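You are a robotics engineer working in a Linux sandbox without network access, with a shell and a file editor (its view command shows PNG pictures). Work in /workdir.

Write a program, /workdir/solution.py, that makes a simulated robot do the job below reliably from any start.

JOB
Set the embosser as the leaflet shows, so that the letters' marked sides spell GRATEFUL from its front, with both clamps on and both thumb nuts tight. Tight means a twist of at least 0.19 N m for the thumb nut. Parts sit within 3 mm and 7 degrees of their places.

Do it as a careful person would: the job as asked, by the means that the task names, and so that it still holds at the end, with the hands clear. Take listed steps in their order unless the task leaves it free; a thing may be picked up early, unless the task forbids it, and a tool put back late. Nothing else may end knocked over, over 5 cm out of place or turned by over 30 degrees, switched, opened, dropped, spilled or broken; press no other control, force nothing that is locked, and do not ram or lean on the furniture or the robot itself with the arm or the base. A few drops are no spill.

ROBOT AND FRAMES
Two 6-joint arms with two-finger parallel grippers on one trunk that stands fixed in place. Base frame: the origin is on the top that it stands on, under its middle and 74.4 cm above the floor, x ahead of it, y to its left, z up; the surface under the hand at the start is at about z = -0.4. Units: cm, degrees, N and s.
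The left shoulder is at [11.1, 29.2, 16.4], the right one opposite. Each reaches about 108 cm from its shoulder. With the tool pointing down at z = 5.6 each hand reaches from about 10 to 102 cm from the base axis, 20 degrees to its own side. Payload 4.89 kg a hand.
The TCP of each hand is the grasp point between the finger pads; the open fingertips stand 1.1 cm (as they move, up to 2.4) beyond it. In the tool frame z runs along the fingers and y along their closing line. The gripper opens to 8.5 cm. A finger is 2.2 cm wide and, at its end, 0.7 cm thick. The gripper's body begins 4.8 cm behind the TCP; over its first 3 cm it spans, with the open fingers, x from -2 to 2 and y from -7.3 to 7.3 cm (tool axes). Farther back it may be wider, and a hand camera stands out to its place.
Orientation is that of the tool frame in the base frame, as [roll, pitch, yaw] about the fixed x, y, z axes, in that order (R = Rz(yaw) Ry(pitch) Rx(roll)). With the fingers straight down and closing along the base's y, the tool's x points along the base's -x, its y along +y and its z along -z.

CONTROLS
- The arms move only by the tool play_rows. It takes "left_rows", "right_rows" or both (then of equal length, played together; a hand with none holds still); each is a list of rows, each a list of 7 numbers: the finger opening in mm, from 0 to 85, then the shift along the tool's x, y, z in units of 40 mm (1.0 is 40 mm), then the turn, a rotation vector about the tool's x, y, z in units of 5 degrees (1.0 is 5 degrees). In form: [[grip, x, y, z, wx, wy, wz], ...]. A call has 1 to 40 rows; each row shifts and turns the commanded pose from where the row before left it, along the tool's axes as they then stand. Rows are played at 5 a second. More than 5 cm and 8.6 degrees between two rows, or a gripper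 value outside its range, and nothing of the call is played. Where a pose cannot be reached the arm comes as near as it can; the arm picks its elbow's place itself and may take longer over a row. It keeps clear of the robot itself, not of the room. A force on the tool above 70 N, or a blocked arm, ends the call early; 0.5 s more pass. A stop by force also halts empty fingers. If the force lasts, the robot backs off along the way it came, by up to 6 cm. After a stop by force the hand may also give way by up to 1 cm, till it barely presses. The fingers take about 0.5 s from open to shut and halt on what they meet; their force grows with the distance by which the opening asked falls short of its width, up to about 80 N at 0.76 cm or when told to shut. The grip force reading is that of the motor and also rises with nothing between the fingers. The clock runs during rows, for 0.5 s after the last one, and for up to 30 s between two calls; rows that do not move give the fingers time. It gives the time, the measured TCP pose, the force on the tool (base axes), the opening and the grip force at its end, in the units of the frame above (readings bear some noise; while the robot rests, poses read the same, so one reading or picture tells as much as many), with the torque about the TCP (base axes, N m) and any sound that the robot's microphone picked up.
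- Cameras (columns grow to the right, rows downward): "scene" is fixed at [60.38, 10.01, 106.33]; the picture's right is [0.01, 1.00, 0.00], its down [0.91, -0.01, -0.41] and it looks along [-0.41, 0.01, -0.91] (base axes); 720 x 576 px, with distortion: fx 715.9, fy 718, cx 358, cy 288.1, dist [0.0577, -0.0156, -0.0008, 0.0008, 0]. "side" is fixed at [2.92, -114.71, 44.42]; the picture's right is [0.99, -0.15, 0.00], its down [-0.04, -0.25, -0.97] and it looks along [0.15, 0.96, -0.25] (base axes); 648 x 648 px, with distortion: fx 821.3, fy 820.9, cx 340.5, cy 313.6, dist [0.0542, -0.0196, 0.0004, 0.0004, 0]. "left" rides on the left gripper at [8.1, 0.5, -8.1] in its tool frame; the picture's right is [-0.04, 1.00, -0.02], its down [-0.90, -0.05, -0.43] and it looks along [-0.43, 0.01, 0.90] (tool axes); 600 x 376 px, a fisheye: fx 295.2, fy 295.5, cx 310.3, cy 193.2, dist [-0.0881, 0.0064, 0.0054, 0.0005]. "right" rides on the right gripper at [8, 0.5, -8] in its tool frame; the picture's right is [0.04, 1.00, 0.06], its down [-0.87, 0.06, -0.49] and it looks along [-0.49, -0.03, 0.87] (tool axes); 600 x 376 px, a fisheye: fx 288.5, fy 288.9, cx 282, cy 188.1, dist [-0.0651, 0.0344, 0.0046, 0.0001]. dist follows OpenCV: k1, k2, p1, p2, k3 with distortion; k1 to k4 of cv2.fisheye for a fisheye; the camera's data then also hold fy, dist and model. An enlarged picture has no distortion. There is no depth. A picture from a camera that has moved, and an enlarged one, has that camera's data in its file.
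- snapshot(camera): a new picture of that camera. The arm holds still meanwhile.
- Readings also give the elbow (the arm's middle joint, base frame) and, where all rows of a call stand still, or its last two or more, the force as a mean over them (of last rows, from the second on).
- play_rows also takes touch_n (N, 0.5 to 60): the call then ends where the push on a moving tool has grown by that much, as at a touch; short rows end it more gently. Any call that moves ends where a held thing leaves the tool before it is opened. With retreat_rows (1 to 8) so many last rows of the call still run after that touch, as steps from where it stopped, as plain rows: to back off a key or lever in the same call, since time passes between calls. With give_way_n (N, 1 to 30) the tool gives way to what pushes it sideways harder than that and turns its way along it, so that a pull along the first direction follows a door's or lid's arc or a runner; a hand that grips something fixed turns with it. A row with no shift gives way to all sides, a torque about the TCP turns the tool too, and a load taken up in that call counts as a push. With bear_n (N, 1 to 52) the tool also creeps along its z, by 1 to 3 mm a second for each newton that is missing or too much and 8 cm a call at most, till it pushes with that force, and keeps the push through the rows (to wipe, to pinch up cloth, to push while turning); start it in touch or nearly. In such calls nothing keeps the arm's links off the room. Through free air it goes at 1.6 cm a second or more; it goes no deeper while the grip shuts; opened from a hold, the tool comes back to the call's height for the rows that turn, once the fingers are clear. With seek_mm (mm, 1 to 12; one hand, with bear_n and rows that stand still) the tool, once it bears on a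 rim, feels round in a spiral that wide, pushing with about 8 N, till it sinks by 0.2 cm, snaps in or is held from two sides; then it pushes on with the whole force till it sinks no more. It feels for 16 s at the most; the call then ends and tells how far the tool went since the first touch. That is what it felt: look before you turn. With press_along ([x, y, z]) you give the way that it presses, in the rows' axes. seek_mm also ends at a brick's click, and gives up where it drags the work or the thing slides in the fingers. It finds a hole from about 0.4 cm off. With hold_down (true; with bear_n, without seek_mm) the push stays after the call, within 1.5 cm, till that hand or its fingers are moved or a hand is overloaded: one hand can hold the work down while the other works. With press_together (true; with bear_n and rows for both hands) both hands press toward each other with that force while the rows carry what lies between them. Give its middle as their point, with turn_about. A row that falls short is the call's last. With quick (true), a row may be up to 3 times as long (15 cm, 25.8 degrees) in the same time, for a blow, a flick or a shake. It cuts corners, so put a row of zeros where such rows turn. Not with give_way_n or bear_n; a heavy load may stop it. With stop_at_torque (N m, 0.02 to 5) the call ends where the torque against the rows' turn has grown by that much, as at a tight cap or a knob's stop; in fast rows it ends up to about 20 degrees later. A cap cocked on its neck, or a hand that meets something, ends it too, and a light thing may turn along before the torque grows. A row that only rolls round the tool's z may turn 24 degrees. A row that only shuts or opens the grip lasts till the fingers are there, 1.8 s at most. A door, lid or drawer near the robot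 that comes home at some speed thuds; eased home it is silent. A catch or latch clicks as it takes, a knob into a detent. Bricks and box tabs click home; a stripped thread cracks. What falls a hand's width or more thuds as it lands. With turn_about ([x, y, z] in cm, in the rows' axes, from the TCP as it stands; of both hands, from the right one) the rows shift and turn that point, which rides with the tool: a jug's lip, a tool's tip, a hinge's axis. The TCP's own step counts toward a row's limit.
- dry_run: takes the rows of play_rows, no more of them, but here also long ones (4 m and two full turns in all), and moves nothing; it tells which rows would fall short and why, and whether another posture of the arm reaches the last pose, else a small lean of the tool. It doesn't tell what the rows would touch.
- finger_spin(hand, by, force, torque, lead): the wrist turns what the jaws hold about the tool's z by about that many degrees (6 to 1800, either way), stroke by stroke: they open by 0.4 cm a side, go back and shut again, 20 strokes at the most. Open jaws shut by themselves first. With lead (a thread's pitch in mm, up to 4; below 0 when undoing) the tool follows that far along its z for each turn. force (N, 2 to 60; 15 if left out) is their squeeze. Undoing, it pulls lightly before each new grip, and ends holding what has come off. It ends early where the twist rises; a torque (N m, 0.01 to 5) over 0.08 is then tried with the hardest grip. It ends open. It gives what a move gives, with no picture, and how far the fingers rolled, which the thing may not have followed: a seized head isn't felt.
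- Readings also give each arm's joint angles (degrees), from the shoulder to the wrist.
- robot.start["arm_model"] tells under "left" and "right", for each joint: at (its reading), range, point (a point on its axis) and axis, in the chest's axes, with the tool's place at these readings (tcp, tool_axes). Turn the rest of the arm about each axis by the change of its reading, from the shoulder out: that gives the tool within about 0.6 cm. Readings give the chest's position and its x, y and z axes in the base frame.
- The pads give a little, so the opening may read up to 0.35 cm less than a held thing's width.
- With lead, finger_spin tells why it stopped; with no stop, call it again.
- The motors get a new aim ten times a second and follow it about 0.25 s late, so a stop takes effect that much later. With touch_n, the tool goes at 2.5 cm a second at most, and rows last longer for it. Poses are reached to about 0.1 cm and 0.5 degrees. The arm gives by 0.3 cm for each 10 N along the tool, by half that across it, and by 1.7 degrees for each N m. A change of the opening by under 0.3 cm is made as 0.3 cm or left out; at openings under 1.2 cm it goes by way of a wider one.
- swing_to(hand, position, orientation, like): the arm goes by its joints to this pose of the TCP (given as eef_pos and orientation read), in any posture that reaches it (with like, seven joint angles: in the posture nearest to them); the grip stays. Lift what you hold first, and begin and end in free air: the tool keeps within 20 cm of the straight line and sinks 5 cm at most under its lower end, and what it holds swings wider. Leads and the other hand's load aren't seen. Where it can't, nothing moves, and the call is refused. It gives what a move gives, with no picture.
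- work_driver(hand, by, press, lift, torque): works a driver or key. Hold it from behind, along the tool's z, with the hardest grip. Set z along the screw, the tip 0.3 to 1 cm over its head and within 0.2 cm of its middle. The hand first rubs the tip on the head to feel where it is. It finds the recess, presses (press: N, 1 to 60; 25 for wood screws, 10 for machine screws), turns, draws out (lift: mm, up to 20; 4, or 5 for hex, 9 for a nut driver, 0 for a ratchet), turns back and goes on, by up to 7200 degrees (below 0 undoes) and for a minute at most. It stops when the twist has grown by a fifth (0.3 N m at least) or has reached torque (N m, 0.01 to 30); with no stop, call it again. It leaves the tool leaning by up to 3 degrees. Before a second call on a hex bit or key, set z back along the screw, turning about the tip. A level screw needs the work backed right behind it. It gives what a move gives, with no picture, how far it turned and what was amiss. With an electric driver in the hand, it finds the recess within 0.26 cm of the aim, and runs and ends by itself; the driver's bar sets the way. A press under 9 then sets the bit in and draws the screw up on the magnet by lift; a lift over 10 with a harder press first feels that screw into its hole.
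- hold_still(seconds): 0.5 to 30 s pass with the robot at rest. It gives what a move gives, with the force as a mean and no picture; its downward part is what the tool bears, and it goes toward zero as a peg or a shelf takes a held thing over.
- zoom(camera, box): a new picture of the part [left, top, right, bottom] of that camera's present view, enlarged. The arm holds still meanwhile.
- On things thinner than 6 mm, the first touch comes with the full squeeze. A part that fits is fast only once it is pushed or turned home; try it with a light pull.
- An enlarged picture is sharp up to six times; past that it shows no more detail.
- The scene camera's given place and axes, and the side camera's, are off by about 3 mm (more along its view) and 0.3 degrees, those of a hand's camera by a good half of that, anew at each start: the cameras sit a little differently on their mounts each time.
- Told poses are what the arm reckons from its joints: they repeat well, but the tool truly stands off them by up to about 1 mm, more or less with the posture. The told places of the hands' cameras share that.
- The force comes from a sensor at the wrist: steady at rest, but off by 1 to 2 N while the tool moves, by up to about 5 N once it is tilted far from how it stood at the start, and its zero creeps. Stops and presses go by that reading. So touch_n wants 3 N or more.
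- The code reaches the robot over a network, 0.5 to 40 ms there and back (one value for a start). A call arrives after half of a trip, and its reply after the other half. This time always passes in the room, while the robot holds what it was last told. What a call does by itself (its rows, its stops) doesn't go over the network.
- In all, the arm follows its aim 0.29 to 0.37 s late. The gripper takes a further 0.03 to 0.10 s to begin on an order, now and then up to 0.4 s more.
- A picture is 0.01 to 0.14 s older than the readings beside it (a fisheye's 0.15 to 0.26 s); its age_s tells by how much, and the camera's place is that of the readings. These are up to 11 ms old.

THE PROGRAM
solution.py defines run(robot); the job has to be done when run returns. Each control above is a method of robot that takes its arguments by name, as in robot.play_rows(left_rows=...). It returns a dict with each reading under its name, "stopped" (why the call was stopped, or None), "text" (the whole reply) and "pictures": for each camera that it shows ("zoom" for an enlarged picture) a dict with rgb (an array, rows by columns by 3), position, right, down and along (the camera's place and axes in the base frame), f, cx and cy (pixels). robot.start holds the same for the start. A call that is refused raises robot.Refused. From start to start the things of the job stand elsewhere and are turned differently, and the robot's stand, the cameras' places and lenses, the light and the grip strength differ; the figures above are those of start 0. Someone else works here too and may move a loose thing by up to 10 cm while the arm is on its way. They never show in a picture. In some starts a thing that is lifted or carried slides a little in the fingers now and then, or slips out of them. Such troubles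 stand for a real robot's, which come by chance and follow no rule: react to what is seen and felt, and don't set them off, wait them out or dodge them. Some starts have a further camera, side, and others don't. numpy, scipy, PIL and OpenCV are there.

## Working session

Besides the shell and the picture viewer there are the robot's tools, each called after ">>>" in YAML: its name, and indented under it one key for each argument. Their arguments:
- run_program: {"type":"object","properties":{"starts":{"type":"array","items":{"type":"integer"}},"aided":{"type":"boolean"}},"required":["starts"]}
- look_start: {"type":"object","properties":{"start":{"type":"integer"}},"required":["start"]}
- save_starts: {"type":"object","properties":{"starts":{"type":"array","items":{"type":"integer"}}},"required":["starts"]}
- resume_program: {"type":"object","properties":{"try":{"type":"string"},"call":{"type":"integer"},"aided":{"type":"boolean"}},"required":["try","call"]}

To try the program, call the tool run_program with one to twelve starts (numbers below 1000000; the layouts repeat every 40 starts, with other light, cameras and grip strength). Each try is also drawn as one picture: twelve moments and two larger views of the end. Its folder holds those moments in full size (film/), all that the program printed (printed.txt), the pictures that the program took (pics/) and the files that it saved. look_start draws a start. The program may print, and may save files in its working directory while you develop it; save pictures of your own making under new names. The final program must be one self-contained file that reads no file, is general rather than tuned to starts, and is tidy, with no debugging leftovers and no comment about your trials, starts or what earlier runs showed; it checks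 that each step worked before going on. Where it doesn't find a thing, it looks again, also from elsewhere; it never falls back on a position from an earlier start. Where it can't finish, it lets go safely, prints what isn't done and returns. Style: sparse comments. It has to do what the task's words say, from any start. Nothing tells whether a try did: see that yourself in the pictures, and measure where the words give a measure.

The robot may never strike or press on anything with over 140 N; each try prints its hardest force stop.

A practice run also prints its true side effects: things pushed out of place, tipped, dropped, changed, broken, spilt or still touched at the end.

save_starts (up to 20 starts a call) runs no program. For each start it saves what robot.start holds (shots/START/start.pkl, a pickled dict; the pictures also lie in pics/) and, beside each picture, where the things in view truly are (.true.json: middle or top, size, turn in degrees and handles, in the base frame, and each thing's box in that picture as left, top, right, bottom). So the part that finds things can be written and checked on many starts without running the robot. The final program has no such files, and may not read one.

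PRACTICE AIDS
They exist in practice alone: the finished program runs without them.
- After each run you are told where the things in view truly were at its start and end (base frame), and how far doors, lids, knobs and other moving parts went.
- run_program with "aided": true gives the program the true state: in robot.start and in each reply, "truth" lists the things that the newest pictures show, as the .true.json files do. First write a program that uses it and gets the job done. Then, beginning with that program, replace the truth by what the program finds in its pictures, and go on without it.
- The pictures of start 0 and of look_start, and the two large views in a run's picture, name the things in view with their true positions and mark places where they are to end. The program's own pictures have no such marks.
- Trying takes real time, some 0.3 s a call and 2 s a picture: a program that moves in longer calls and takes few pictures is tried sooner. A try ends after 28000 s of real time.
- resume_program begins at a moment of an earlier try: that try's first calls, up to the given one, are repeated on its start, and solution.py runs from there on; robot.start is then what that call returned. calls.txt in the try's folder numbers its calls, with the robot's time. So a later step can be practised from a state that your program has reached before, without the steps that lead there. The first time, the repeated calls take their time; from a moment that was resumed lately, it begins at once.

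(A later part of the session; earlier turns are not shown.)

```bash
cd /workdir; cat > dev/stats2.py <<'E'
import json,glob,pickle,numpy as np,collections
sz=collections.defaultdict(collections.Counter)
for s in range(40):
    th={}
    for f in glob.glob(f'shots/{s}/pics/*.true.json'):
        for t in json.load(open(f))['things']:
            th[(t['name'],tuple(t.get('centre',t.get('top',[]))))]=t
    for t in th.values(): sz[t['name']][tuple(t['size'])]+=1
    d=pickle.load(open(f'shots/{s}/start.pkl','rb'))
    if s<14: print(s,d['left_eef_pos'],d['left_orientation'],d['right_eef_pos'],d['right_orientation'],d['pictures']['scene']['position'],d['pictures']['scene']['f'],d['pictures']['left']['f'],d['pictures']['left']['rgb'].shape)
for k,v in sz.items(): print(k,dict(v) if len(v)<8 else list(v)[:5])
E
python3 dev/stats2.py
```

```text
0 [54.95, 47.11, 33.92] [180.0, 0.0, -179.9] [55.31, -9.19, 25.97] [179.9, 0.0, 180.0] [ 60.38  10.01 106.33] 715.9 295.2 (376, 600, 3)
1 [62.0, 36.05, 29.72] [-180.0, 0.1, -179.9] [54.28, -14.26, 25.08] [-180.0, 0.0, -180.0] [ 48.69  -7.34 106.66] 649.1 298.6 (376, 600, 3)
2 [34.93, 90.48, 25.27] [180.0, 0.0, 179.9] [38.29, 6.25, 33.72] [180.0, 0.0, -180.0] [ 44.13  57.27 108.05] 694.5 269.5 (376, 600, 3)
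3 [52.63, 19.45, 34.54] [180.0, 0.0, 180.0] [50.46, -24.55, 30.65] [180.0, 0.0, 180.0] [ 11.45  29.57 104.84] 629.0 287.5 (376, 600, 3)
4 [56.13, -0.68, 30.71] [-179.9, 0.1, 180.0] [45.84, -43.27, 24.95] [180.0, 0.0, 180.0] [  9.92  -8.   103.72] 651.3 289.6 (376, 600, 3)
5 [21.05, 77.17, 33.29] [-179.9, 0.0, 179.9] [47.46, -0.93, 33.59] [-180.0, 0.0, 180.0] [ 44.47  26.62 115.96] 639.0 292.5 (376, 600, 3)
6 [46.91, 63.97, 32.04] [-179.9, -0.1, -179.9] [46.77, 8.02, 25.15] [180.0, 0.0, -180.0] [ 36.31  83.15 140.5 ] 780.8 291.9 (376, 600, 3)
7 [50.56, 24.11, 35.52] [-179.9, 0.1, 179.9] [61.26, -18.73, 26.38] [180.0, 0.0, -180.0] [ -6.25   3.81 102.19] 648.9 287.0 (376, 600, 3)
8 [61.22, 37.11, 28.34] [-180.0, 0.0, 179.9] [54.83, -11.86, 33.54] [-180.0, 0.0, 179.9] [ 14.12  13.83 110.51] 552.4 289.0 (376, 600, 3)
9 [55.3, 24.47, 27.24] [-179.9, 0.0, 180.0] [48.97, -27.28, 33.67] [180.0, 0.0, -180.0] [ 16.58  38.11 100.81] 657.0 286.0 (376, 600, 3)
10 [56.23, 33.21, 35.43] [-180.0, 0.0, -180.0] [63.02, -22.86, 29.42] [180.0, -0.1, -180.0] [  8.62  34.01 101.4 ] 624.2 297.3 (376, 600, 3)
11 [54.1, 26.51, 32.58] [180.0, 0.0, -180.0] [57.11, -17.45, 25.4] [180.0, 0.0, -180.0] [ 25.1   12.23 109.15] 664.8 292.9 (376, 600, 3)
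12 [31.44, 78.62, 29.98] [-179.9, 0.0, -180.0] [38.4, 5.8, 32.05] [180.0, 0.1, -179.9] [ 37.63  24.41 142.7 ] 789.3 282.1 (376, 600, 3)
13 [58.44, 15.82, 25.11] [-180.0, 0.0, -180.0] [50.56, -24.29, 30.79] [179.9, -0.1, 179.9] [ -3.81   7.14 130.8 ] 788.6 275.8 (376, 600, 3)
letter g stamp [(1.9, 1.9, 2.7), (2.0, 1.9, 2.8), (1.9, 1.8, 2.7), (1.8, 1.8, 2.5), (1.7, 1.7, 2.4)]
letter r stamp [(1.7, 1.9, 2.7), (1.8, 1.9, 2.8), (1.7, 1.8, 2.7), (1.6, 1.8, 2.5), (1.5, 1.7, 2.4)]
letter a stamp [(2.0, 1.9, 2.7), (2.1, 1.9, 2.8), (2.0, 1.8, 2.7), (1.9, 1.8, 2.5), (1.8, 1.7, 2.4)]
letter t stamp [(1.6, 1.9, 2.7), (1.6, 1.9, 2.8), (1.6, 1.8, 2.7), (1.5, 1.8, 2.5), (1.4, 1.7, 2.4)]
letter e stamp [(1.5, 1.9, 2.7), (1.5, 1.9, 2.8), (1.5, 1.8, 2.7), (1.4, 1.8, 2.5), (1.3, 1.7, 2.4)]
letter f stamp [(1.4, 1.9, 2.7), (1.4, 1.9, 2.8), (1.4, 1.8, 2.7), (1.3, 1.8, 2.5), (1.3, 1.7, 2.4)]
letter u stamp [(1.8, 1.9, 2.7), (1.9, 1.9, 2.8), (1.8, 1.8, 2.7), (1.7, 1.8, 2.5), (1.6, 1.7, 2.4)]
letter l stamp [(1.3, 1.9, 2.7), (1.3, 1.9, 2.8), (1.3, 1.8, 2.7), (1.2, 1.8, 2.5), (1.2, 1.7, 2.4)]
end clamp [(5.4, 1.9, 2.3), (5.5, 1.9, 2.3), (5.3, 1.8, 2.2), (5.3, 1.8, 2.3), (5.1, 1.8, 2.2)]
thumb nut {(2.7, 2.7, 1.3): 20, (2.8, 2.8, 1.3): 12, (2.5, 2.5, 1.2): 20, (2.4, 2.4, 1.2): 10, (2.6, 2.6, 1.3): 10, (2.6, 2.6, 1.2): 8}
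leaflet [(39.2, 18.0, 24.8), (44.8, 20.5, 28.3), (43.3, 19.8, 27.3), (39.3, 18.0, 24.8), (39.7, 18.2, 25.1)]
bead jar {(6.2, 6.2, 10.2): 30}
letter p stamp [(1.6, 1.9, 2.5), (1.6, 1.9, 2.7), (1.4, 1.7, 2.4), (1.6, 1.9, 2.6), (1.5, 1.7, 2.7)]
pen pot {(8.0, 8.0, 9.8): 12}
type tray [(22.3, 18.4, 1.2), (23.5, 19.0, 1.1), (23.1, 18.7, 1.2), (21.1, 17.6, 1.0), (20.8, 16.7, 1.1)]
clamp tray [(20.5, 19.5, 1.1), (19.4, 18.4, 1.1), (19.5, 18.5, 1.1), (19.2, 18.2, 1.2), (20.4, 19.3, 1.2)]
display bar {(26.2, 4.5, 4.5): 1}
cap nut {(2.5, 2.5, 1.4): 1, (2.5, 2.5, 1.3): 1}
new plate [(11.1, 2.0, 1.3), (11.8, 2.2, 1.3), (11.5, 2.1, 1.3), (11.4, 2.1, 1.3), (12.1, 2.2, 1.4)]
parts rest {(15.7, 13.0, 1.5): 1, (16.5, 11.1, 1.5): 1, (16.6, 12.9, 1.6): 1, (16.5, 12.4, 1.7): 1, (16.5, 11.3, 1.6): 1}
new band {(19.0, 3.0, 1.1): 1, (17.8, 2.8, 1.0): 1}
letter k stamp {(1.6, 1.7, 2.5): 1}
leather bracelet {(1.0, 7.0, 7.0): 2}
```

```bash
cd /workdir; cat > solution.py <<'E'
import numpy as np, pickle, json
def run(robot):
    print(robot.start.get('truth'))
    for box in ([228,80,368,185],[360,70,510,175],[240,170,380,265],[365,155,505,250],[240,280,450,370],[70,290,250,460],[440,280,600,410]):
        r=robot.zoom(camera='scene',box=box)
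        print(r['text'], {k:(v if k!='rgb' else v.shape) for k,v in r['pictures']['zoom'].items()})
    print([a for a in dir(robot) if not a.startswith('_')])
E
```

```text
(no output)
```

>>> run_program:
  starts: [7]
  aided: true

```text
start 7: the program ran to its end; ended at 0 s after 7 calls; force stops 0; side effects: none; picture: runs/003_start7/film.png
truly, at the start (base frame, cm): letter g stamp middle [24.5, 29.9, 1.4], turned -84.0 degrees; letter r stamp middle [27.2, 33.2, 1.4], turned 38.0 degrees; letter a stamp middle [20.1, 33.4, 1.4], turned 157.0 degrees; letter t stamp middle [23.7, -27.4, 1.3], turned -53.0 degrees; letter e stamp middle [36.1, 34.7, 1.4], turned 41.0 degrees; letter f stamp middle [27.6, 27.6, 1.4], turned -89.0 degrees; letter u stamp middle [31.9, 36.3, 1.4], turned 17.0 degrees; letter l stamp middle [27.7, 41.2, 1.4], turned -3.0 degrees; end clamp middle [28.4, -24.9, 1.1], turned 103.0 degrees; end clamp middle [33.3, -24.9, 1.1], turned 104.0 degrees; thumb nut middle [23.1, -19.2, 0.6], turned 142.0 degrees; thumb nut middle [22.8, -32.1, 0.6], turned -165.0 degrees; leaflet middle [58.1, -3.5, 12.6], turned -86.0 degrees; bead jar middle [64.0, -37.2, 4.6], turned 150.0 degrees; letter p stamp middle [31.8, 30.5, 1.3], turned -135.0 degrees; clamp tray middle [28.5, -25.8, 0.0], turned -88.0 degrees
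truly, at the end (base frame, cm): letter g stamp middle [24.5, 29.9, 1.4], turned -84.0 degrees; letter r stamp middle [27.2, 33.2, 1.4], turned 38.0 degrees; letter a stamp middle [20.1, 33.4, 1.4], turned 157.0 degrees; letter t stamp middle [23.7, -27.4, 1.3], turned -53.0 degrees; letter e stamp middle [36.1, 34.7, 1.4], turned 41.0 degrees; letter f stamp middle [27.6, 27.6, 1.4], turned -89.0 degrees; letter u stamp middle [31.9, 36.3, 1.4], turned 17.0 degrees; letter l stamp middle [27.7, 41.2, 1.4], turned -3.0 degrees; end clamp middle [28.4, -24.9, 1.1], turned 103.0 degrees; end clamp middle [33.3, -24.9, 1.1], turned 104.0 degrees; thumb nut middle [23.1, -19.2, 0.6], turned 142.0 degrees; thumb nut middle [22.8, -32.1, 0.6], turned -165.0 degrees; leaflet middle [58.1, -3.5, 12.6], turned -86.0 degrees; bead jar middle [64.0, -37.2, 4.6], turned 150.0 degrees; letter p stamp middle [31.8, 30.5, 1.3], turned -135.0 degrees; clamp tray middle [28.5, -25.8, 0.0], turned -88.0 degrees
-37.2, 4.6], 'size': [6.2, 6.2, 10.2], 'yaw': 150.0, 'tilt': 0, 'foot_top_z': [-0.5, 9.7]}, {'name': 'letter p stamp', 'centre': [31.8, 30.5, 1.3], 'size': [1.6, 1.9, 2.7], 'yaw': -135.0, 'tilt': 0, 'foot_top_z': [0.0, 2.6]}, {'name': 'clamp tray', 'centre': [28.5, -25.8, 0.0], 'size': [19.5, 18.5, 1.1], 'yaw': -88.0, 'tilt': 0, 'foot_top_z': [-0.5, 0.6]}]
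5.15 times; it has an f, cx and cy of its own {'position': array([ -6.25,   3.81, 102.19]), 'right': array([-0.0821, -0.9966,  0.    ]), 'down': array([-0.911 ,  0.0751, -0.4056]), 'along': array([ 0.4043, -0.0333, -0.914 ]), 'f': 3340.0, 'cx': 687.0, 'cy': 1140.4, 'age_s': 0.063, 'rgb': (579, 720, 3)}
4.81 times; it has an f, cx and cy of its own {'position': array([ -6.25,   3.81, 102.19]), 'right': array([-0.0821, -0.9966,  0.    ]), 'down': array([-0.911 ,  0.0751, -0.4056]), 'along': array([ 0.4043, -0.0333, -0.914 ]), 'f': 3119.9, 'cx': 7.9, 'cy': 1131.8, 'age_s': 0.083, 'rgb': (579, 720, 3)}
5.14 times; it has an f, cx and cy of its own {'position': array([ -6.25,   3.81, 102.19]), 'right': array([-0.0821, -0.9966,  0.    ]), 'down': array([-0.911 ,  0.0751, -0.4056]), 'along': array([ 0.4043, -0.0333, -0.914 ]), 'f': 3338.0, 'cx': 625.2, 'cy': 705.3, 'age_s': 0.046, 'rgb': (579, 720, 3)}
5.15 times; it has an f, cx and cy of its own {'position': array([ -6.25,   3.81, 102.19]), 'right': array([-0.0821, -0.9966,  0.    ]), 'down': array([-0.911 ,  0.0751, -0.4056]), 'along': array([ 0.4043, -0.0333, -0.914 ]), 'f': 3342.0, 'cx': -17.6, 'cy': 782.7, 'age_s': 0.066, 'rgb': (579, 720, 3)}
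3.43 times; it has an f, cx and cy of its own {'position': array([ -6.25,   3.81, 102.19]), 'right': array([-0.0821, -0.9966,  0.    ]), 'down': array([-0.911 ,  0.0751, -0.4056]), 'along': array([ 0.4043, -0.0333, -0.914 ]), 'f': 2226.2, 'cx': 417.0, 'cy': 199.3, 'age_s': 0.086, 'rgb': (579, 720, 3)}
3.42 times; it has an f, cx and cy of its own {'position': array([ -6.25,   3.81, 102.19]), 'right': array([-0.0821, -0.9966,  0.    ]), 'down': array([-0.911 ,  0.0751, -0.4056]), 'along': array([ 0.4043, -0.0333, -0.914 ]), 'f': 2219.5, 'cx': 1047.5, 'cy': 29.7, 'age_s': 0.106, 'rgb': (579, 720, 3)}
4.47 times; it has an f, cx and cy of its own {'position': array([ -6.25,   3.81, 102.19]), 'right': array([-0.0821, -0.9966,  0.    ]), 'down': array([-0.911 ,  0.0751, -0.4056]), 'along': array([ 0.4043, -0.0333, -0.914 ]), 'f': 2900.6, 'cx': -346.0, 'cy': 83.3, 'age_s': 0.07, 'rgb': (579, 720, 3)}
['Refused', 'start']
```

```bash
cd /workdir; ls runs/003_start7 runs/003_start7/pics; cat > dev/mont.py <<'E'
import sys,cv2,numpy as np
out=sys.argv[1]; cols=int(sys.argv[2]); sc=float(sys.argv[3]); fs=sys.argv[4:]
ims=[cv2.imread(f) for f in fs]
ims=[cv2.resize(i,None,fx=sc,fy=sc,interpolation=cv2.INTER_AREA if sc<1 else cv2.INTER_CUBIC) for i in ims]
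h=max(i.shape[0] for i in ims); w=max(i.shape[1] for i in ims)
rows=(len(ims)+cols-1)//cols
M=np.zeros((rows*h,cols*w,3),np.uint8)
for k,i in enumerate(ims):
    r,c=divmod(k,cols); M[r*h:r*h+i.shape[0],c*w:c*w+i.shape[1]]=i
    p=fs[k].split('/')
    cv2.putText(M,(p[1] if len(p)>2 else '')+' '+p[-1][:-4],(c*w+4,r*h+14),0,0.45,(0,255,0),1)
cv2.imwrite(out,M)
E
python3 dev/mont.py view/a.png 2 1 runs/003_start7/pics/00[1-4]*.png;python3 dev/mont.py view/b.png 3 1 runs/003_start7/pics/00[5-7]*.png
```

```text
runs/003_start7:
calls.txt
film
film.png
pics
printed.txt
solution.py

runs/003_start7/pics:
000_left.json
000_left.png
000_right.json
000_right.png
000_scene.json
000_scene.png
000_side.json
000_side.png
001_zoom.json
001_zoom.png
002_zoom.json
002_zoom.png
003_zoom.json
003_zoom.png
004_zoom.json
004_zoom.png
005_zoom.json
005_zoom.png
006_zoom.json
006_zoom.png
007_zoom.json
007_zoom.png
```

View /workdir/view/a.png

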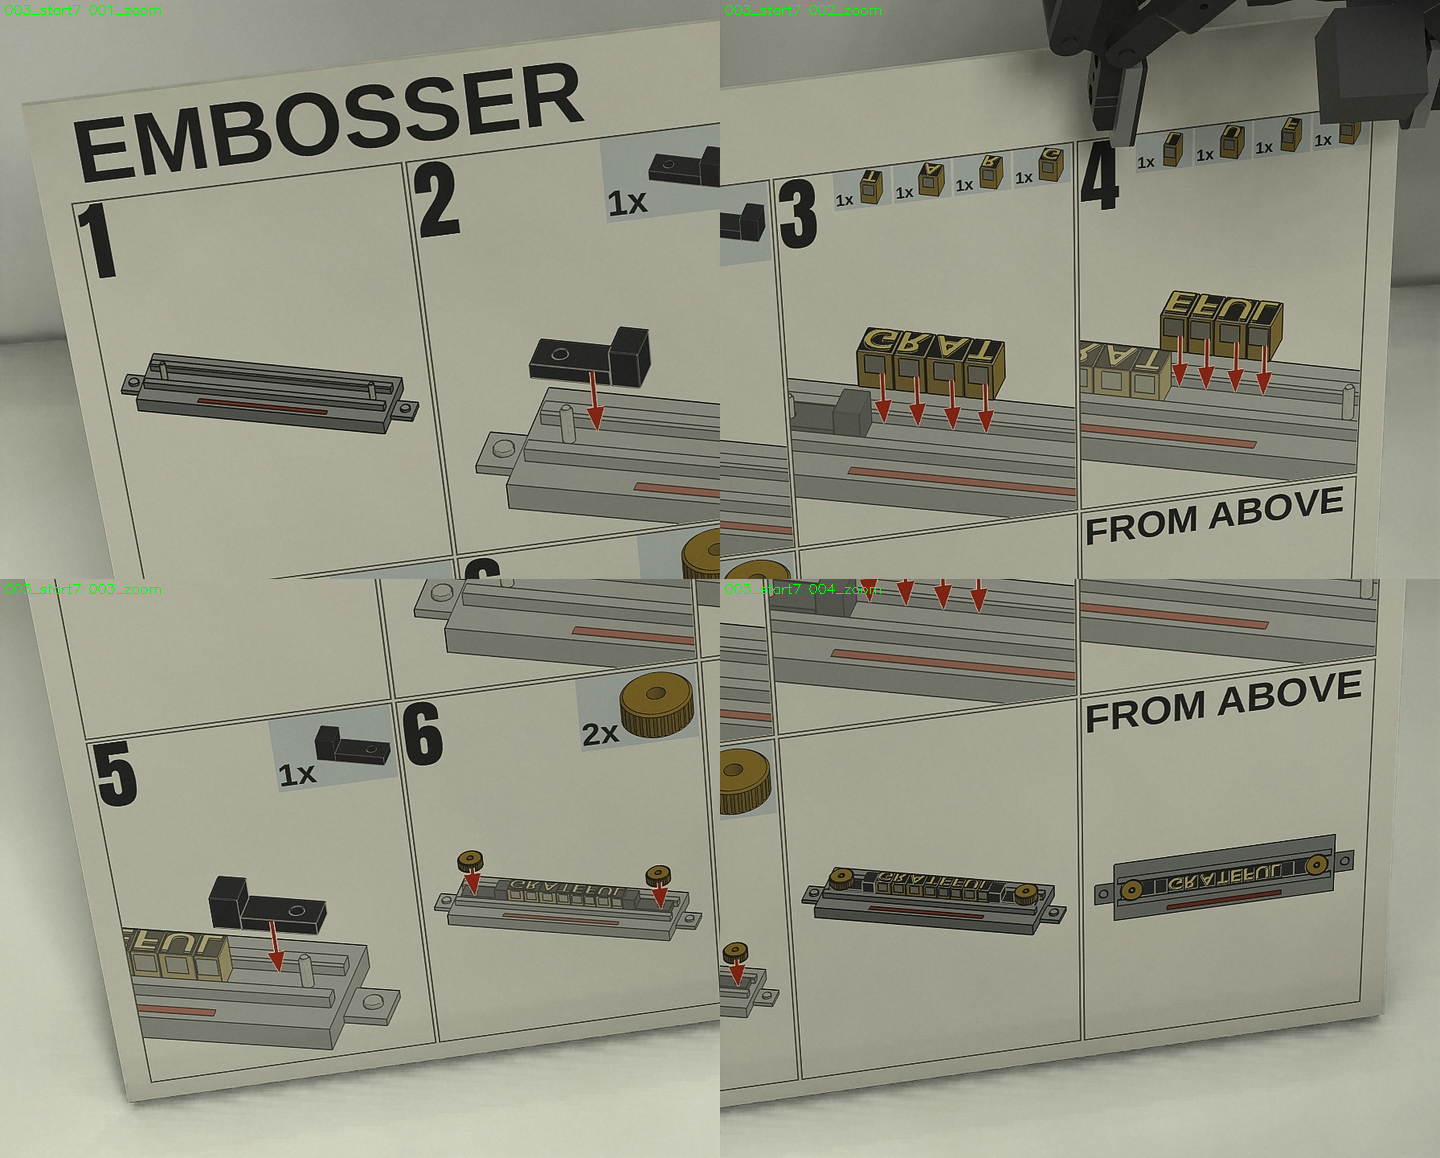

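View /workdir/view/b.png

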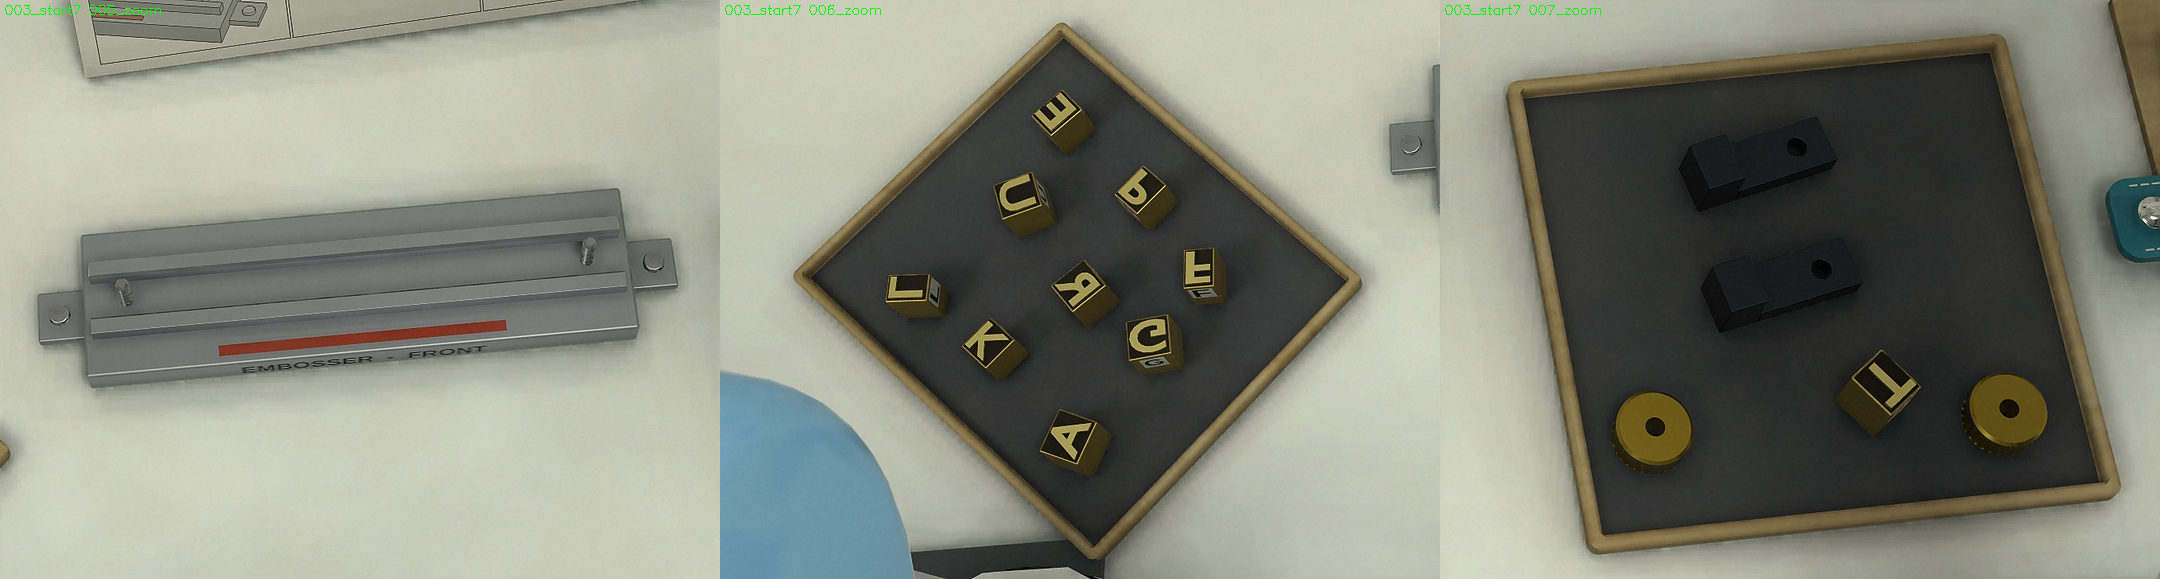

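```bash
cd /workdir; cat > dev/cam.py <<'E'
import numpy as np, cv2, json, pickle
def project(c,P):
    P=np.asarray(P,float); d=P-np.asarray(c['position'])
    x,y,z=d@np.asarray(c['right']),d@np.asarray(c['down']),d@np.asarray(c['along'])
    k=c.get('dist'); m=c.get('model')
    if m=='fisheye':
        r=np.hypot(x,y)+1e-12; t=np.arctan2(r,z); t2=t*t
        s=t*(1+t2*(k[0]+t2*(k[1]+t2*(k[2]+t2*k[3]))))/r
        a,b=x*s,y*s
    else:
        z=np.maximum(z,1e-3); a,b=x/z,y/z
        if k is not None:
            r2=np.minimum(a*a+b*b,1.5); s=1+r2*(k[0]+r2*(k[1]+r2*k[4]))
            a,b=a*s+2*k[2]*a*b+k[3]*(r2+2*a*a), b*s+k[2]*(r2+2*b*b)+2*k[3]*a*b
    return np.stack([c['f']*a+c['cx'],c.get('fy',c['f'])*b+c['cy']],-1)
def ortho(c,x0,x1,y0,y1,z,res):
    xs=np.arange(x1,x0,-1/res); ys=np.arange(y1,y0,-1/res)
    X,Y=np.meshgrid(xs,ys,indexing='ij')
    uv=project(c,np.stack([X,Y,np.full_like(X,z)],-1)).astype(np.float32)
    return cv2.remap(c['rgb'],uv[...,0],uv[...,1],cv2.INTER_LINEAR)
def load(f):
    c=json.load(open(f[:-4]+'.json')); c['rgb']=cv2.imread(f)[:,:,::-1].copy()
    for k in('position','right','down','along'): c[k]=np.array(c[k])
    return c
E
python3 - <<'E'
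import sys; sys.path.insert(0,'dev')
from cam import *
ims=[]
for s in range(40):
    d=pickle.load(open(f'shots/{s}/start.pkl','rb'))
    res=2.6
    im=ortho(d['pictures']['scene'],-10,65,-55,100,0,res)[:,:,::-1].copy()
    for y in(42,-42):
        for r in(20,88): cv2.circle(im,(int((100-y)*res),int(59*res)),int(r*res),(0,0,255) if y>0 else (255,0,0),1)
    cv2.putText(im,str(s),(5,20),0,.7,(0,255,0),2); ims.append(im)
cv2.imwrite('view/a.png',np.vstack([np.hstack(ims[i:i+5]) for i in range(0,40,5)]))
E
```

```text
(no output)
```

View /workdir/view/a.png

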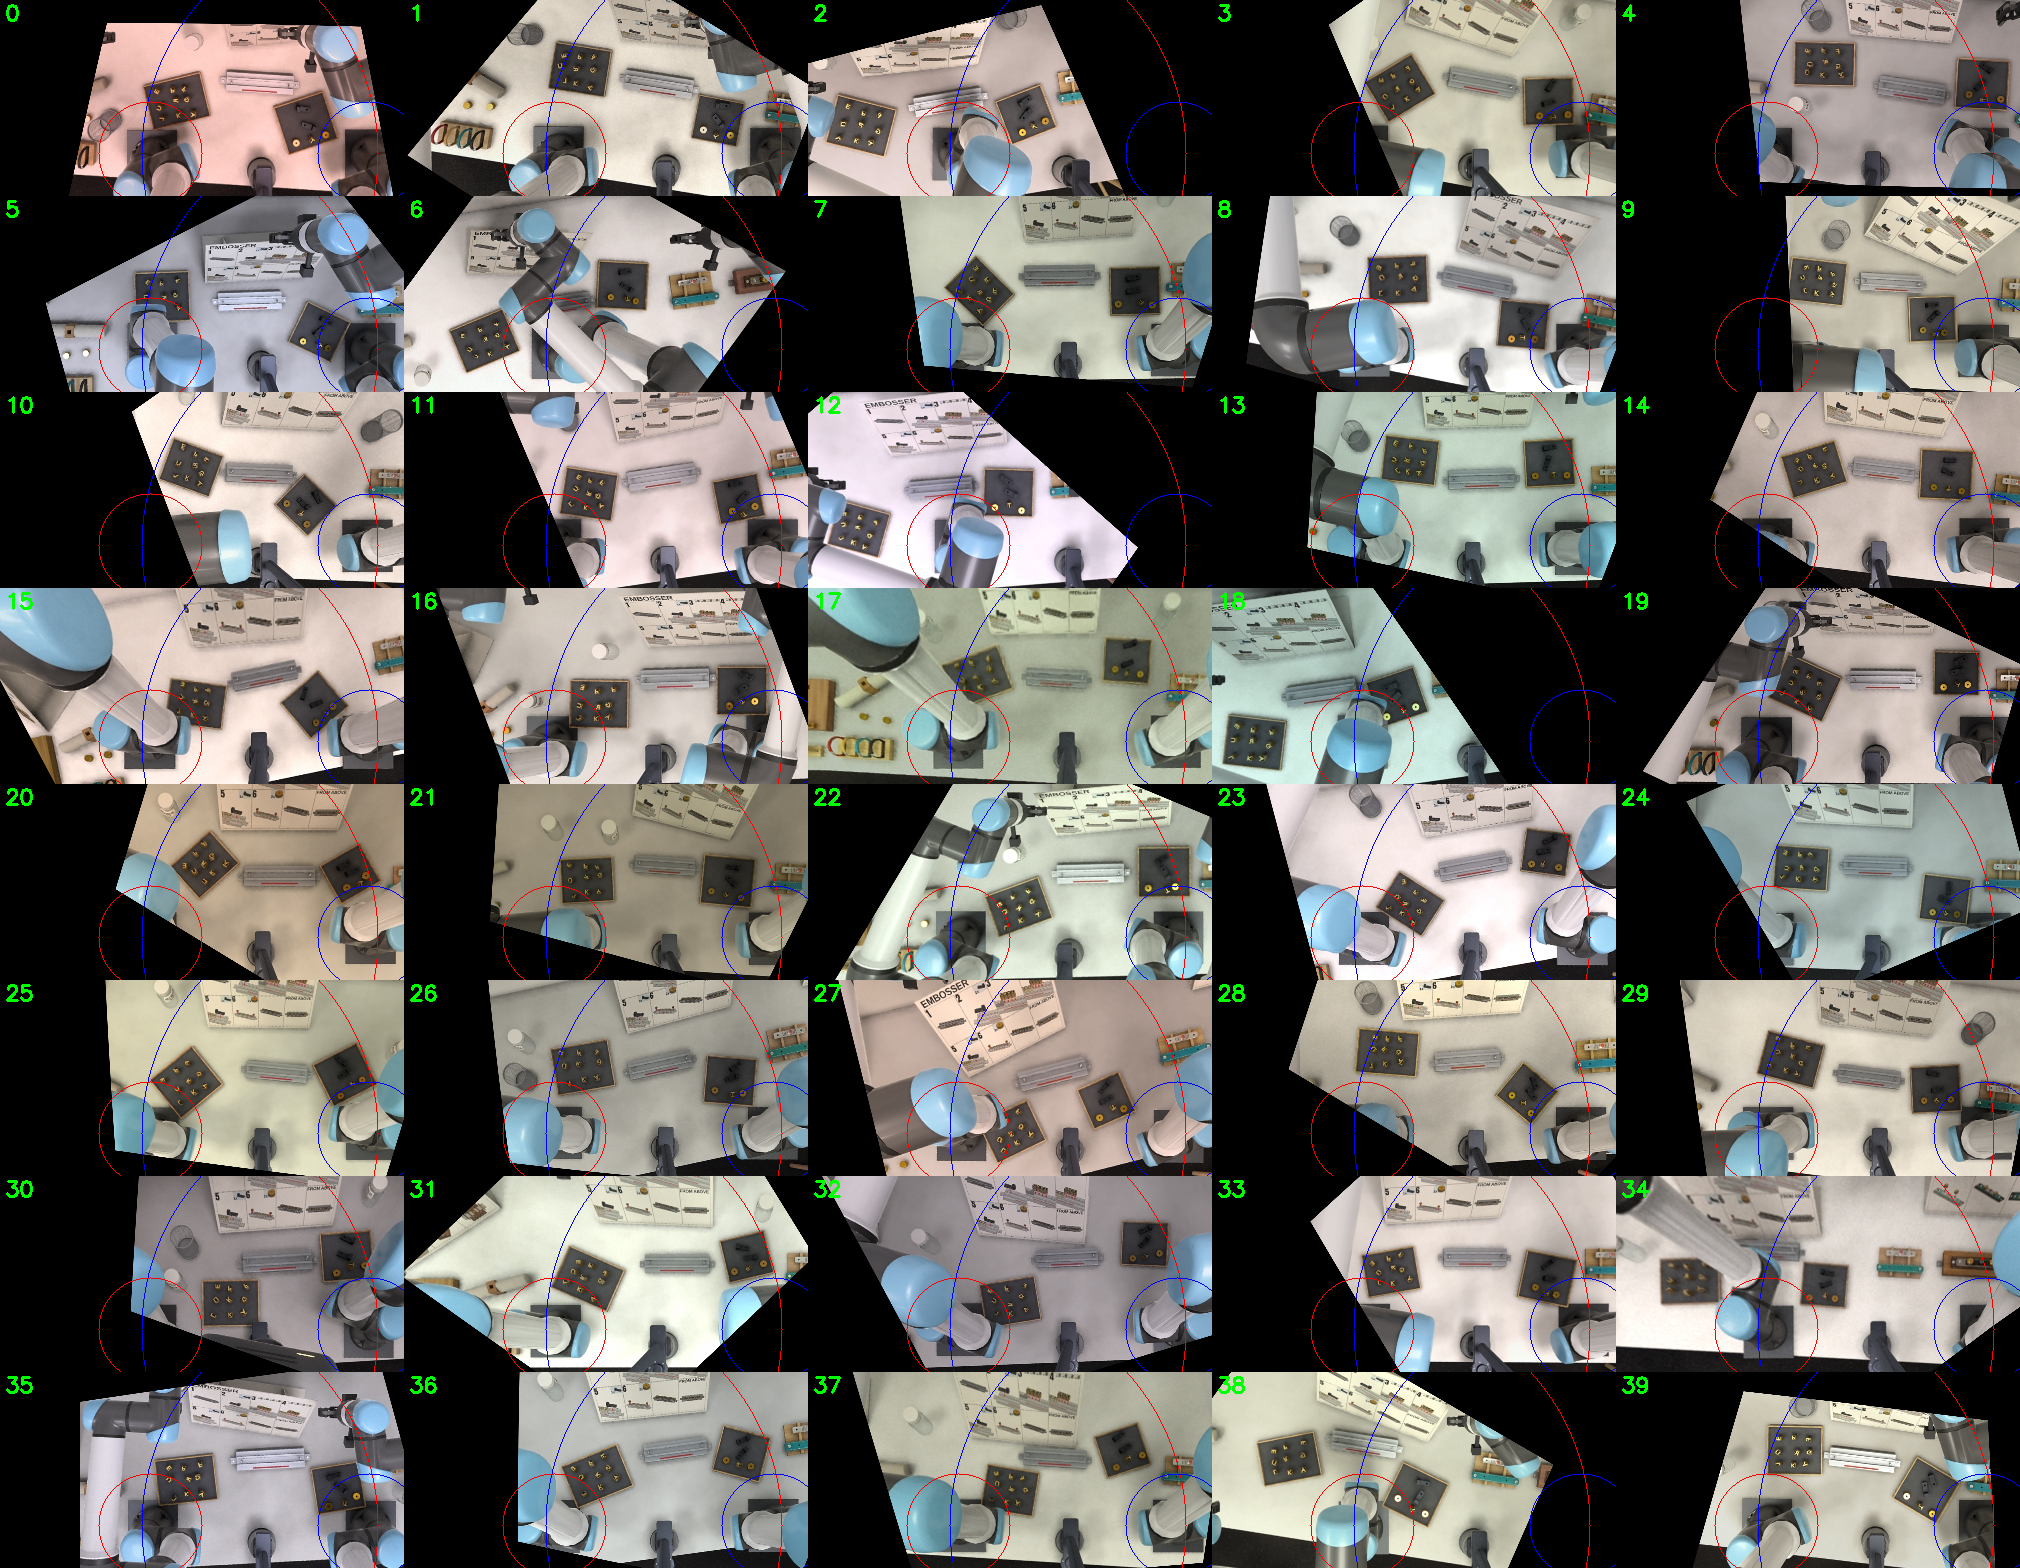

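```bash
cd /workdir; cat > dev/base0.py <<'E'
import numpy as np, pickle, json, cv2
from scipy.spatial.transform import Rotation as Rot
def down(yaw):
    a=np.radians(yaw); x=np.array([np.cos(a),np.sin(a),0]); z=np.array([0,0,-1.])
    return np.stack([x,np.cross(z,x),z],1)
class Arm:
    def __init__(s,robot,side):
        s.r=robot; s.side=side; s.take(robot.start); s.grip=85; s.cp,s.cR=s.p.copy(),s.R.copy()
    def take(s,r):
        s.last=r; s.p=np.array(r[s.side+'_eef_pos']); s.R=Rot.from_euler('xyz',r[s.side+'_orientation'],degrees=True).as_matrix()
        s.F=np.array(r[s.side+'_ft_force']); s.w=r[s.side+'_gripper_width']; s.q=r[s.side+'_joint angles']
    def rows(s,p,R,step=4.,p0=None,R0=None):
        p0=s.cp if p0 is None else p0; R0=s.cR if R0 is None else R0
        rv=Rot.from_matrix(R0.T@R).as_rotvec(); d=np.array(p)-p0
        n=max(1,int(np.ceil(max(np.linalg.norm(d)/step,np.degrees(np.linalg.norm(rv))/8))))
        out=[];Rc=R0
        for i in range(n):
            out.append([float(s.grip),*(Rc.T@d/n/4).tolist(),*(np.degrees(rv)/n/5).tolist()]); Rc=Rc@Rot.from_rotvec(rv/n).as_matrix()
        return out
    def go(s,p,R=None,step=4.,**kw):
        R=s.cR if R is None else R
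        rows=s.rows(p,R,step)
        for i in range(0,len(rows),40):
            r=s.r.play_rows(**{s.side+'_rows':rows[i:i+40]},**kw); s.take(r)
        s.cp,s.cR=np.array(p,float),R
        if r['stopped']: s.cp=s.p.copy()
        print('go',s.side,np.round(p,2),'->',s.p,r[s.side+'_orientation'],s.F,s.w,'t',r['time'],r['stopped'],list(r.get('pictures',{})))
        return r
    def jaw(s,g,n=1):
        s.grip=g; r=s.r.play_rows(**{s.side+'_rows':[[g,0,0,0,0,0,0]]*n}); s.take(r)
        print('jaw',g,s.w,r[s.side+'_finger_force'],s.p,s.F,r['time'],r['stopped']); return r
E
cat dev/base0.py > solution.py; cat >> solution.py <<'E'
def run(robot):
    L=Arm(robot,'left'); R=Arm(robot,'right')
    r=R.go([45,-30,35]); print(r['text']); print({k:v for k,v in r.items() if k not in('text','pictures','truth')})
    L.go([35,20,35])
    for rad in (24,22,20,18,16,14):
        for yaw in (180,90,0,-90):
            p=[6+rad,42,4]
            rows=L.rows([32,42,10],down(yaw),step=100)+L.rows(p,down(yaw),p0=np.array([32,42,10.]),R0=down(yaw))
            try:
                r=robot.dry_run(left_rows=rows); print(rad,yaw,len(rows),r['text'])
            except robot.Refused as e: print(rad,yaw,'REF',e)
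    print({k:v for k,v in r.items() if k not in('pictures','truth')})
    for yaw in (180,-90,90):
        for y in (11,-11):
            L.go([32,y,9],down(yaw))
            r=robot.snapshot(camera='left')
            r=robot.zoom(camera='left',box=[150,80,450,268])
    print(r['text'], {k:(v if k!='rgb' else v.shape) for k,v in r['pictures']['zoom'].items()})
E
```

```text
(no output)
```

>>> run_program:
  starts: [7]

```text
start 7: the program ran to its end; ended at 17 s after 44 calls; force stops 0; side effects: none; picture: runs/004_start7/film.png
truly, at the start (base frame, cm): letter g stamp middle [24.5, 29.9, 1.4], turned -84.0 degrees; letter r stamp middle [27.2, 33.2, 1.4], turned 38.0 degrees; letter a stamp middle [20.1, 33.4, 1.4], turned 157.0 degrees; letter t stamp middle [23.7, -27.4, 1.3], turned -53.0 degrees; letter e stamp middle [36.1, 34.7, 1.4], turned 41.0 degrees; letter f stamp middle [27.6, 27.6, 1.4], turned -89.0 degrees; letter u stamp middle [31.9, 36.3, 1.4], turned 17.0 degrees; letter l stamp middle [27.7, 41.2, 1.4], turned -3.0 degrees; end clamp middle [28.4, -24.9, 1.1], turned 103.0 degrees; end clamp middle [33.3, -24.9, 1.1], turned 104.0 degrees; thumb nut middle [23.1, -19.2, 0.6], turned 142.0 degrees; thumb nut middle [22.8, -32.1, 0.6], turned -165.0 degrees; leaflet middle [58.1, -3.5, 12.6], turned -86.0 degrees; bead jar middle [64.0, -37.2, 4.6], turned 150.0 degrees; letter p stamp middle [31.8, 30.5, 1.3], turned -135.0 degrees; clamp tray middle [28.5, -25.8, 0.0], turned -88.0 degrees
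truly, at the end (base frame, cm): letter g stamp middle [24.5, 29.9, 1.4], turned -84.0 degrees; letter r stamp middle [27.2, 33.2, 1.4], turned 38.0 degrees; letter a stamp middle [20.1, 33.4, 1.4], turned 157.0 degrees; letter t stamp middle [23.7, -27.4, 1.3], turned -53.0 degrees; letter e stamp middle [36.1, 34.7, 1.4], turned 41.0 degrees; letter f stamp middle [27.6, 27.6, 1.4], turned -89.0 degrees; letter u stamp middle [31.9, 36.3, 1.4], turned 17.0 degrees; letter l stamp middle [27.7, 41.2, 1.4], turned -3.0 degrees; end clamp middle [28.4, -24.9, 1.1], turned 103.0 degrees; end clamp middle [33.3, -24.9, 1.1], turned 104.0 degrees; thumb nut middle [23.1, -19.2, 0.6], turned 142.0 degrees; thumb nut middle [22.8, -32.1, 0.6], turned -165.0 degrees; letter p stamp middle [31.8, 30.5, 1.3], turned -135.0 degrees; type tray middle [28.4, 34.0, 0.1], turned -135.0 degrees; letter k stamp middle [24.9, 37.4, 1.2], turned -135.0 degrees; bead jar middle [64.0, -37.2, 4.6], turned 150.0 degrees
ose from here; it does with the tool turned by [30.0, 0.0, 0.0] degrees about the base axes)
16 -90 15 left hand would fall short: row 14, 15 (row 14: the arm would meet the robot's body; short by 1.5 cm and 0.0 degrees; no clear posture reaches the last pose from here; it does with the tool turned by [-21.0, 21.0, 0.0] degrees about the base axes)
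14 180 5 left hand would fall short: row 4, 5 (row 4: the arm would meet the robot's body; short by 3.4 cm and 0.0 degrees; no clear posture reaches the last pose from here; it does with the tool turned by [0.0, 30.0, 0.0] degrees about the base axes)
14 90 16 left hand would fall short: row 15, 16 (row 15: the arm would meet the robot's body; short by 3.4 cm and 0.0 degrees; no clear posture reaches the last pose from here)
14 0 27 left hand would fall short: row 20, 21, 22, 23, 27 (row 20: joint 6 at its end (1 is at the shoulder); short by 0.7 cm and 4.0 degrees; no clear posture reaches the last pose from here; it does with the tool turned by [30.0, 0.0, 0.0] degrees about the base axes)
14 -90 16 left hand would fall short: row 15, 16 (row 15: the arm would meet the robot's body; short by 3.4 cm and 0.0 degrees; no clear posture reaches the last pose from here)
{'stopped': None, 'text': "left hand would fall short: row 15, 16 (row 15: the arm would meet the robot's body; short by 3.4 cm and 0.0 degrees; no clear posture reaches the last pose from here)", 'left hand would fall short': "row 15, 16 (row 15: the arm would meet the robot's body; short by 3.4 cm and 0.0 degrees; no clear posture reaches the last pose from here)"}
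go left [32 11  9] -> [32.01 11.05  8.95] [180.0, 0.0, 179.9] [0.2 0.3 0.1] 8.51 t 5.8 None []
go left [ 32 -11   9] -> [ 32.04 -11.04   9.01] [-179.9, 0.0, 179.9] [-0.1  0.3  0.2] 8.51 t 7.9 None []
go left [32 11  9] -> [32.05 10.97  8.95] [-179.7, 0.0, -90.0] [-0.1 -0.3  0.6] 8.51 t 10.9 None []
go left [ 32 -11   9] -> [ 31.96 -11.1    9.  ] [-179.8, 0.3, -90.1] [0.  0.5 0.2] 8.51 t 12.8 None []
go left [32 11  9] -> [32.2  -6.17  9.01] [179.6, 0.1, -51.9] [-0.4  0.   0. ] 8.51 t 14.7 None []
go left [ 32 -11   9] -> [18.58 11.16  8.95] [179.6, 0.0, -51.9] [0.2 0.2 0.1] 8.51 t 16.7 None []
1.62 times; it has an f, cx and cy of its own {'position': array([23.25,  5.27, 17.69]), 'right': array([-0.7946, -0.6064, -0.0322]), 'down': array([-0.5581,  0.7084,  0.432 ]), 'along': array([-0.2392,  0.3612, -0.9013]), 'f': 466.3, 'cx': 265.8, 'cy': 339.1, 'age_s': 0.188, 'rgb': (600, 600, 3)}
```

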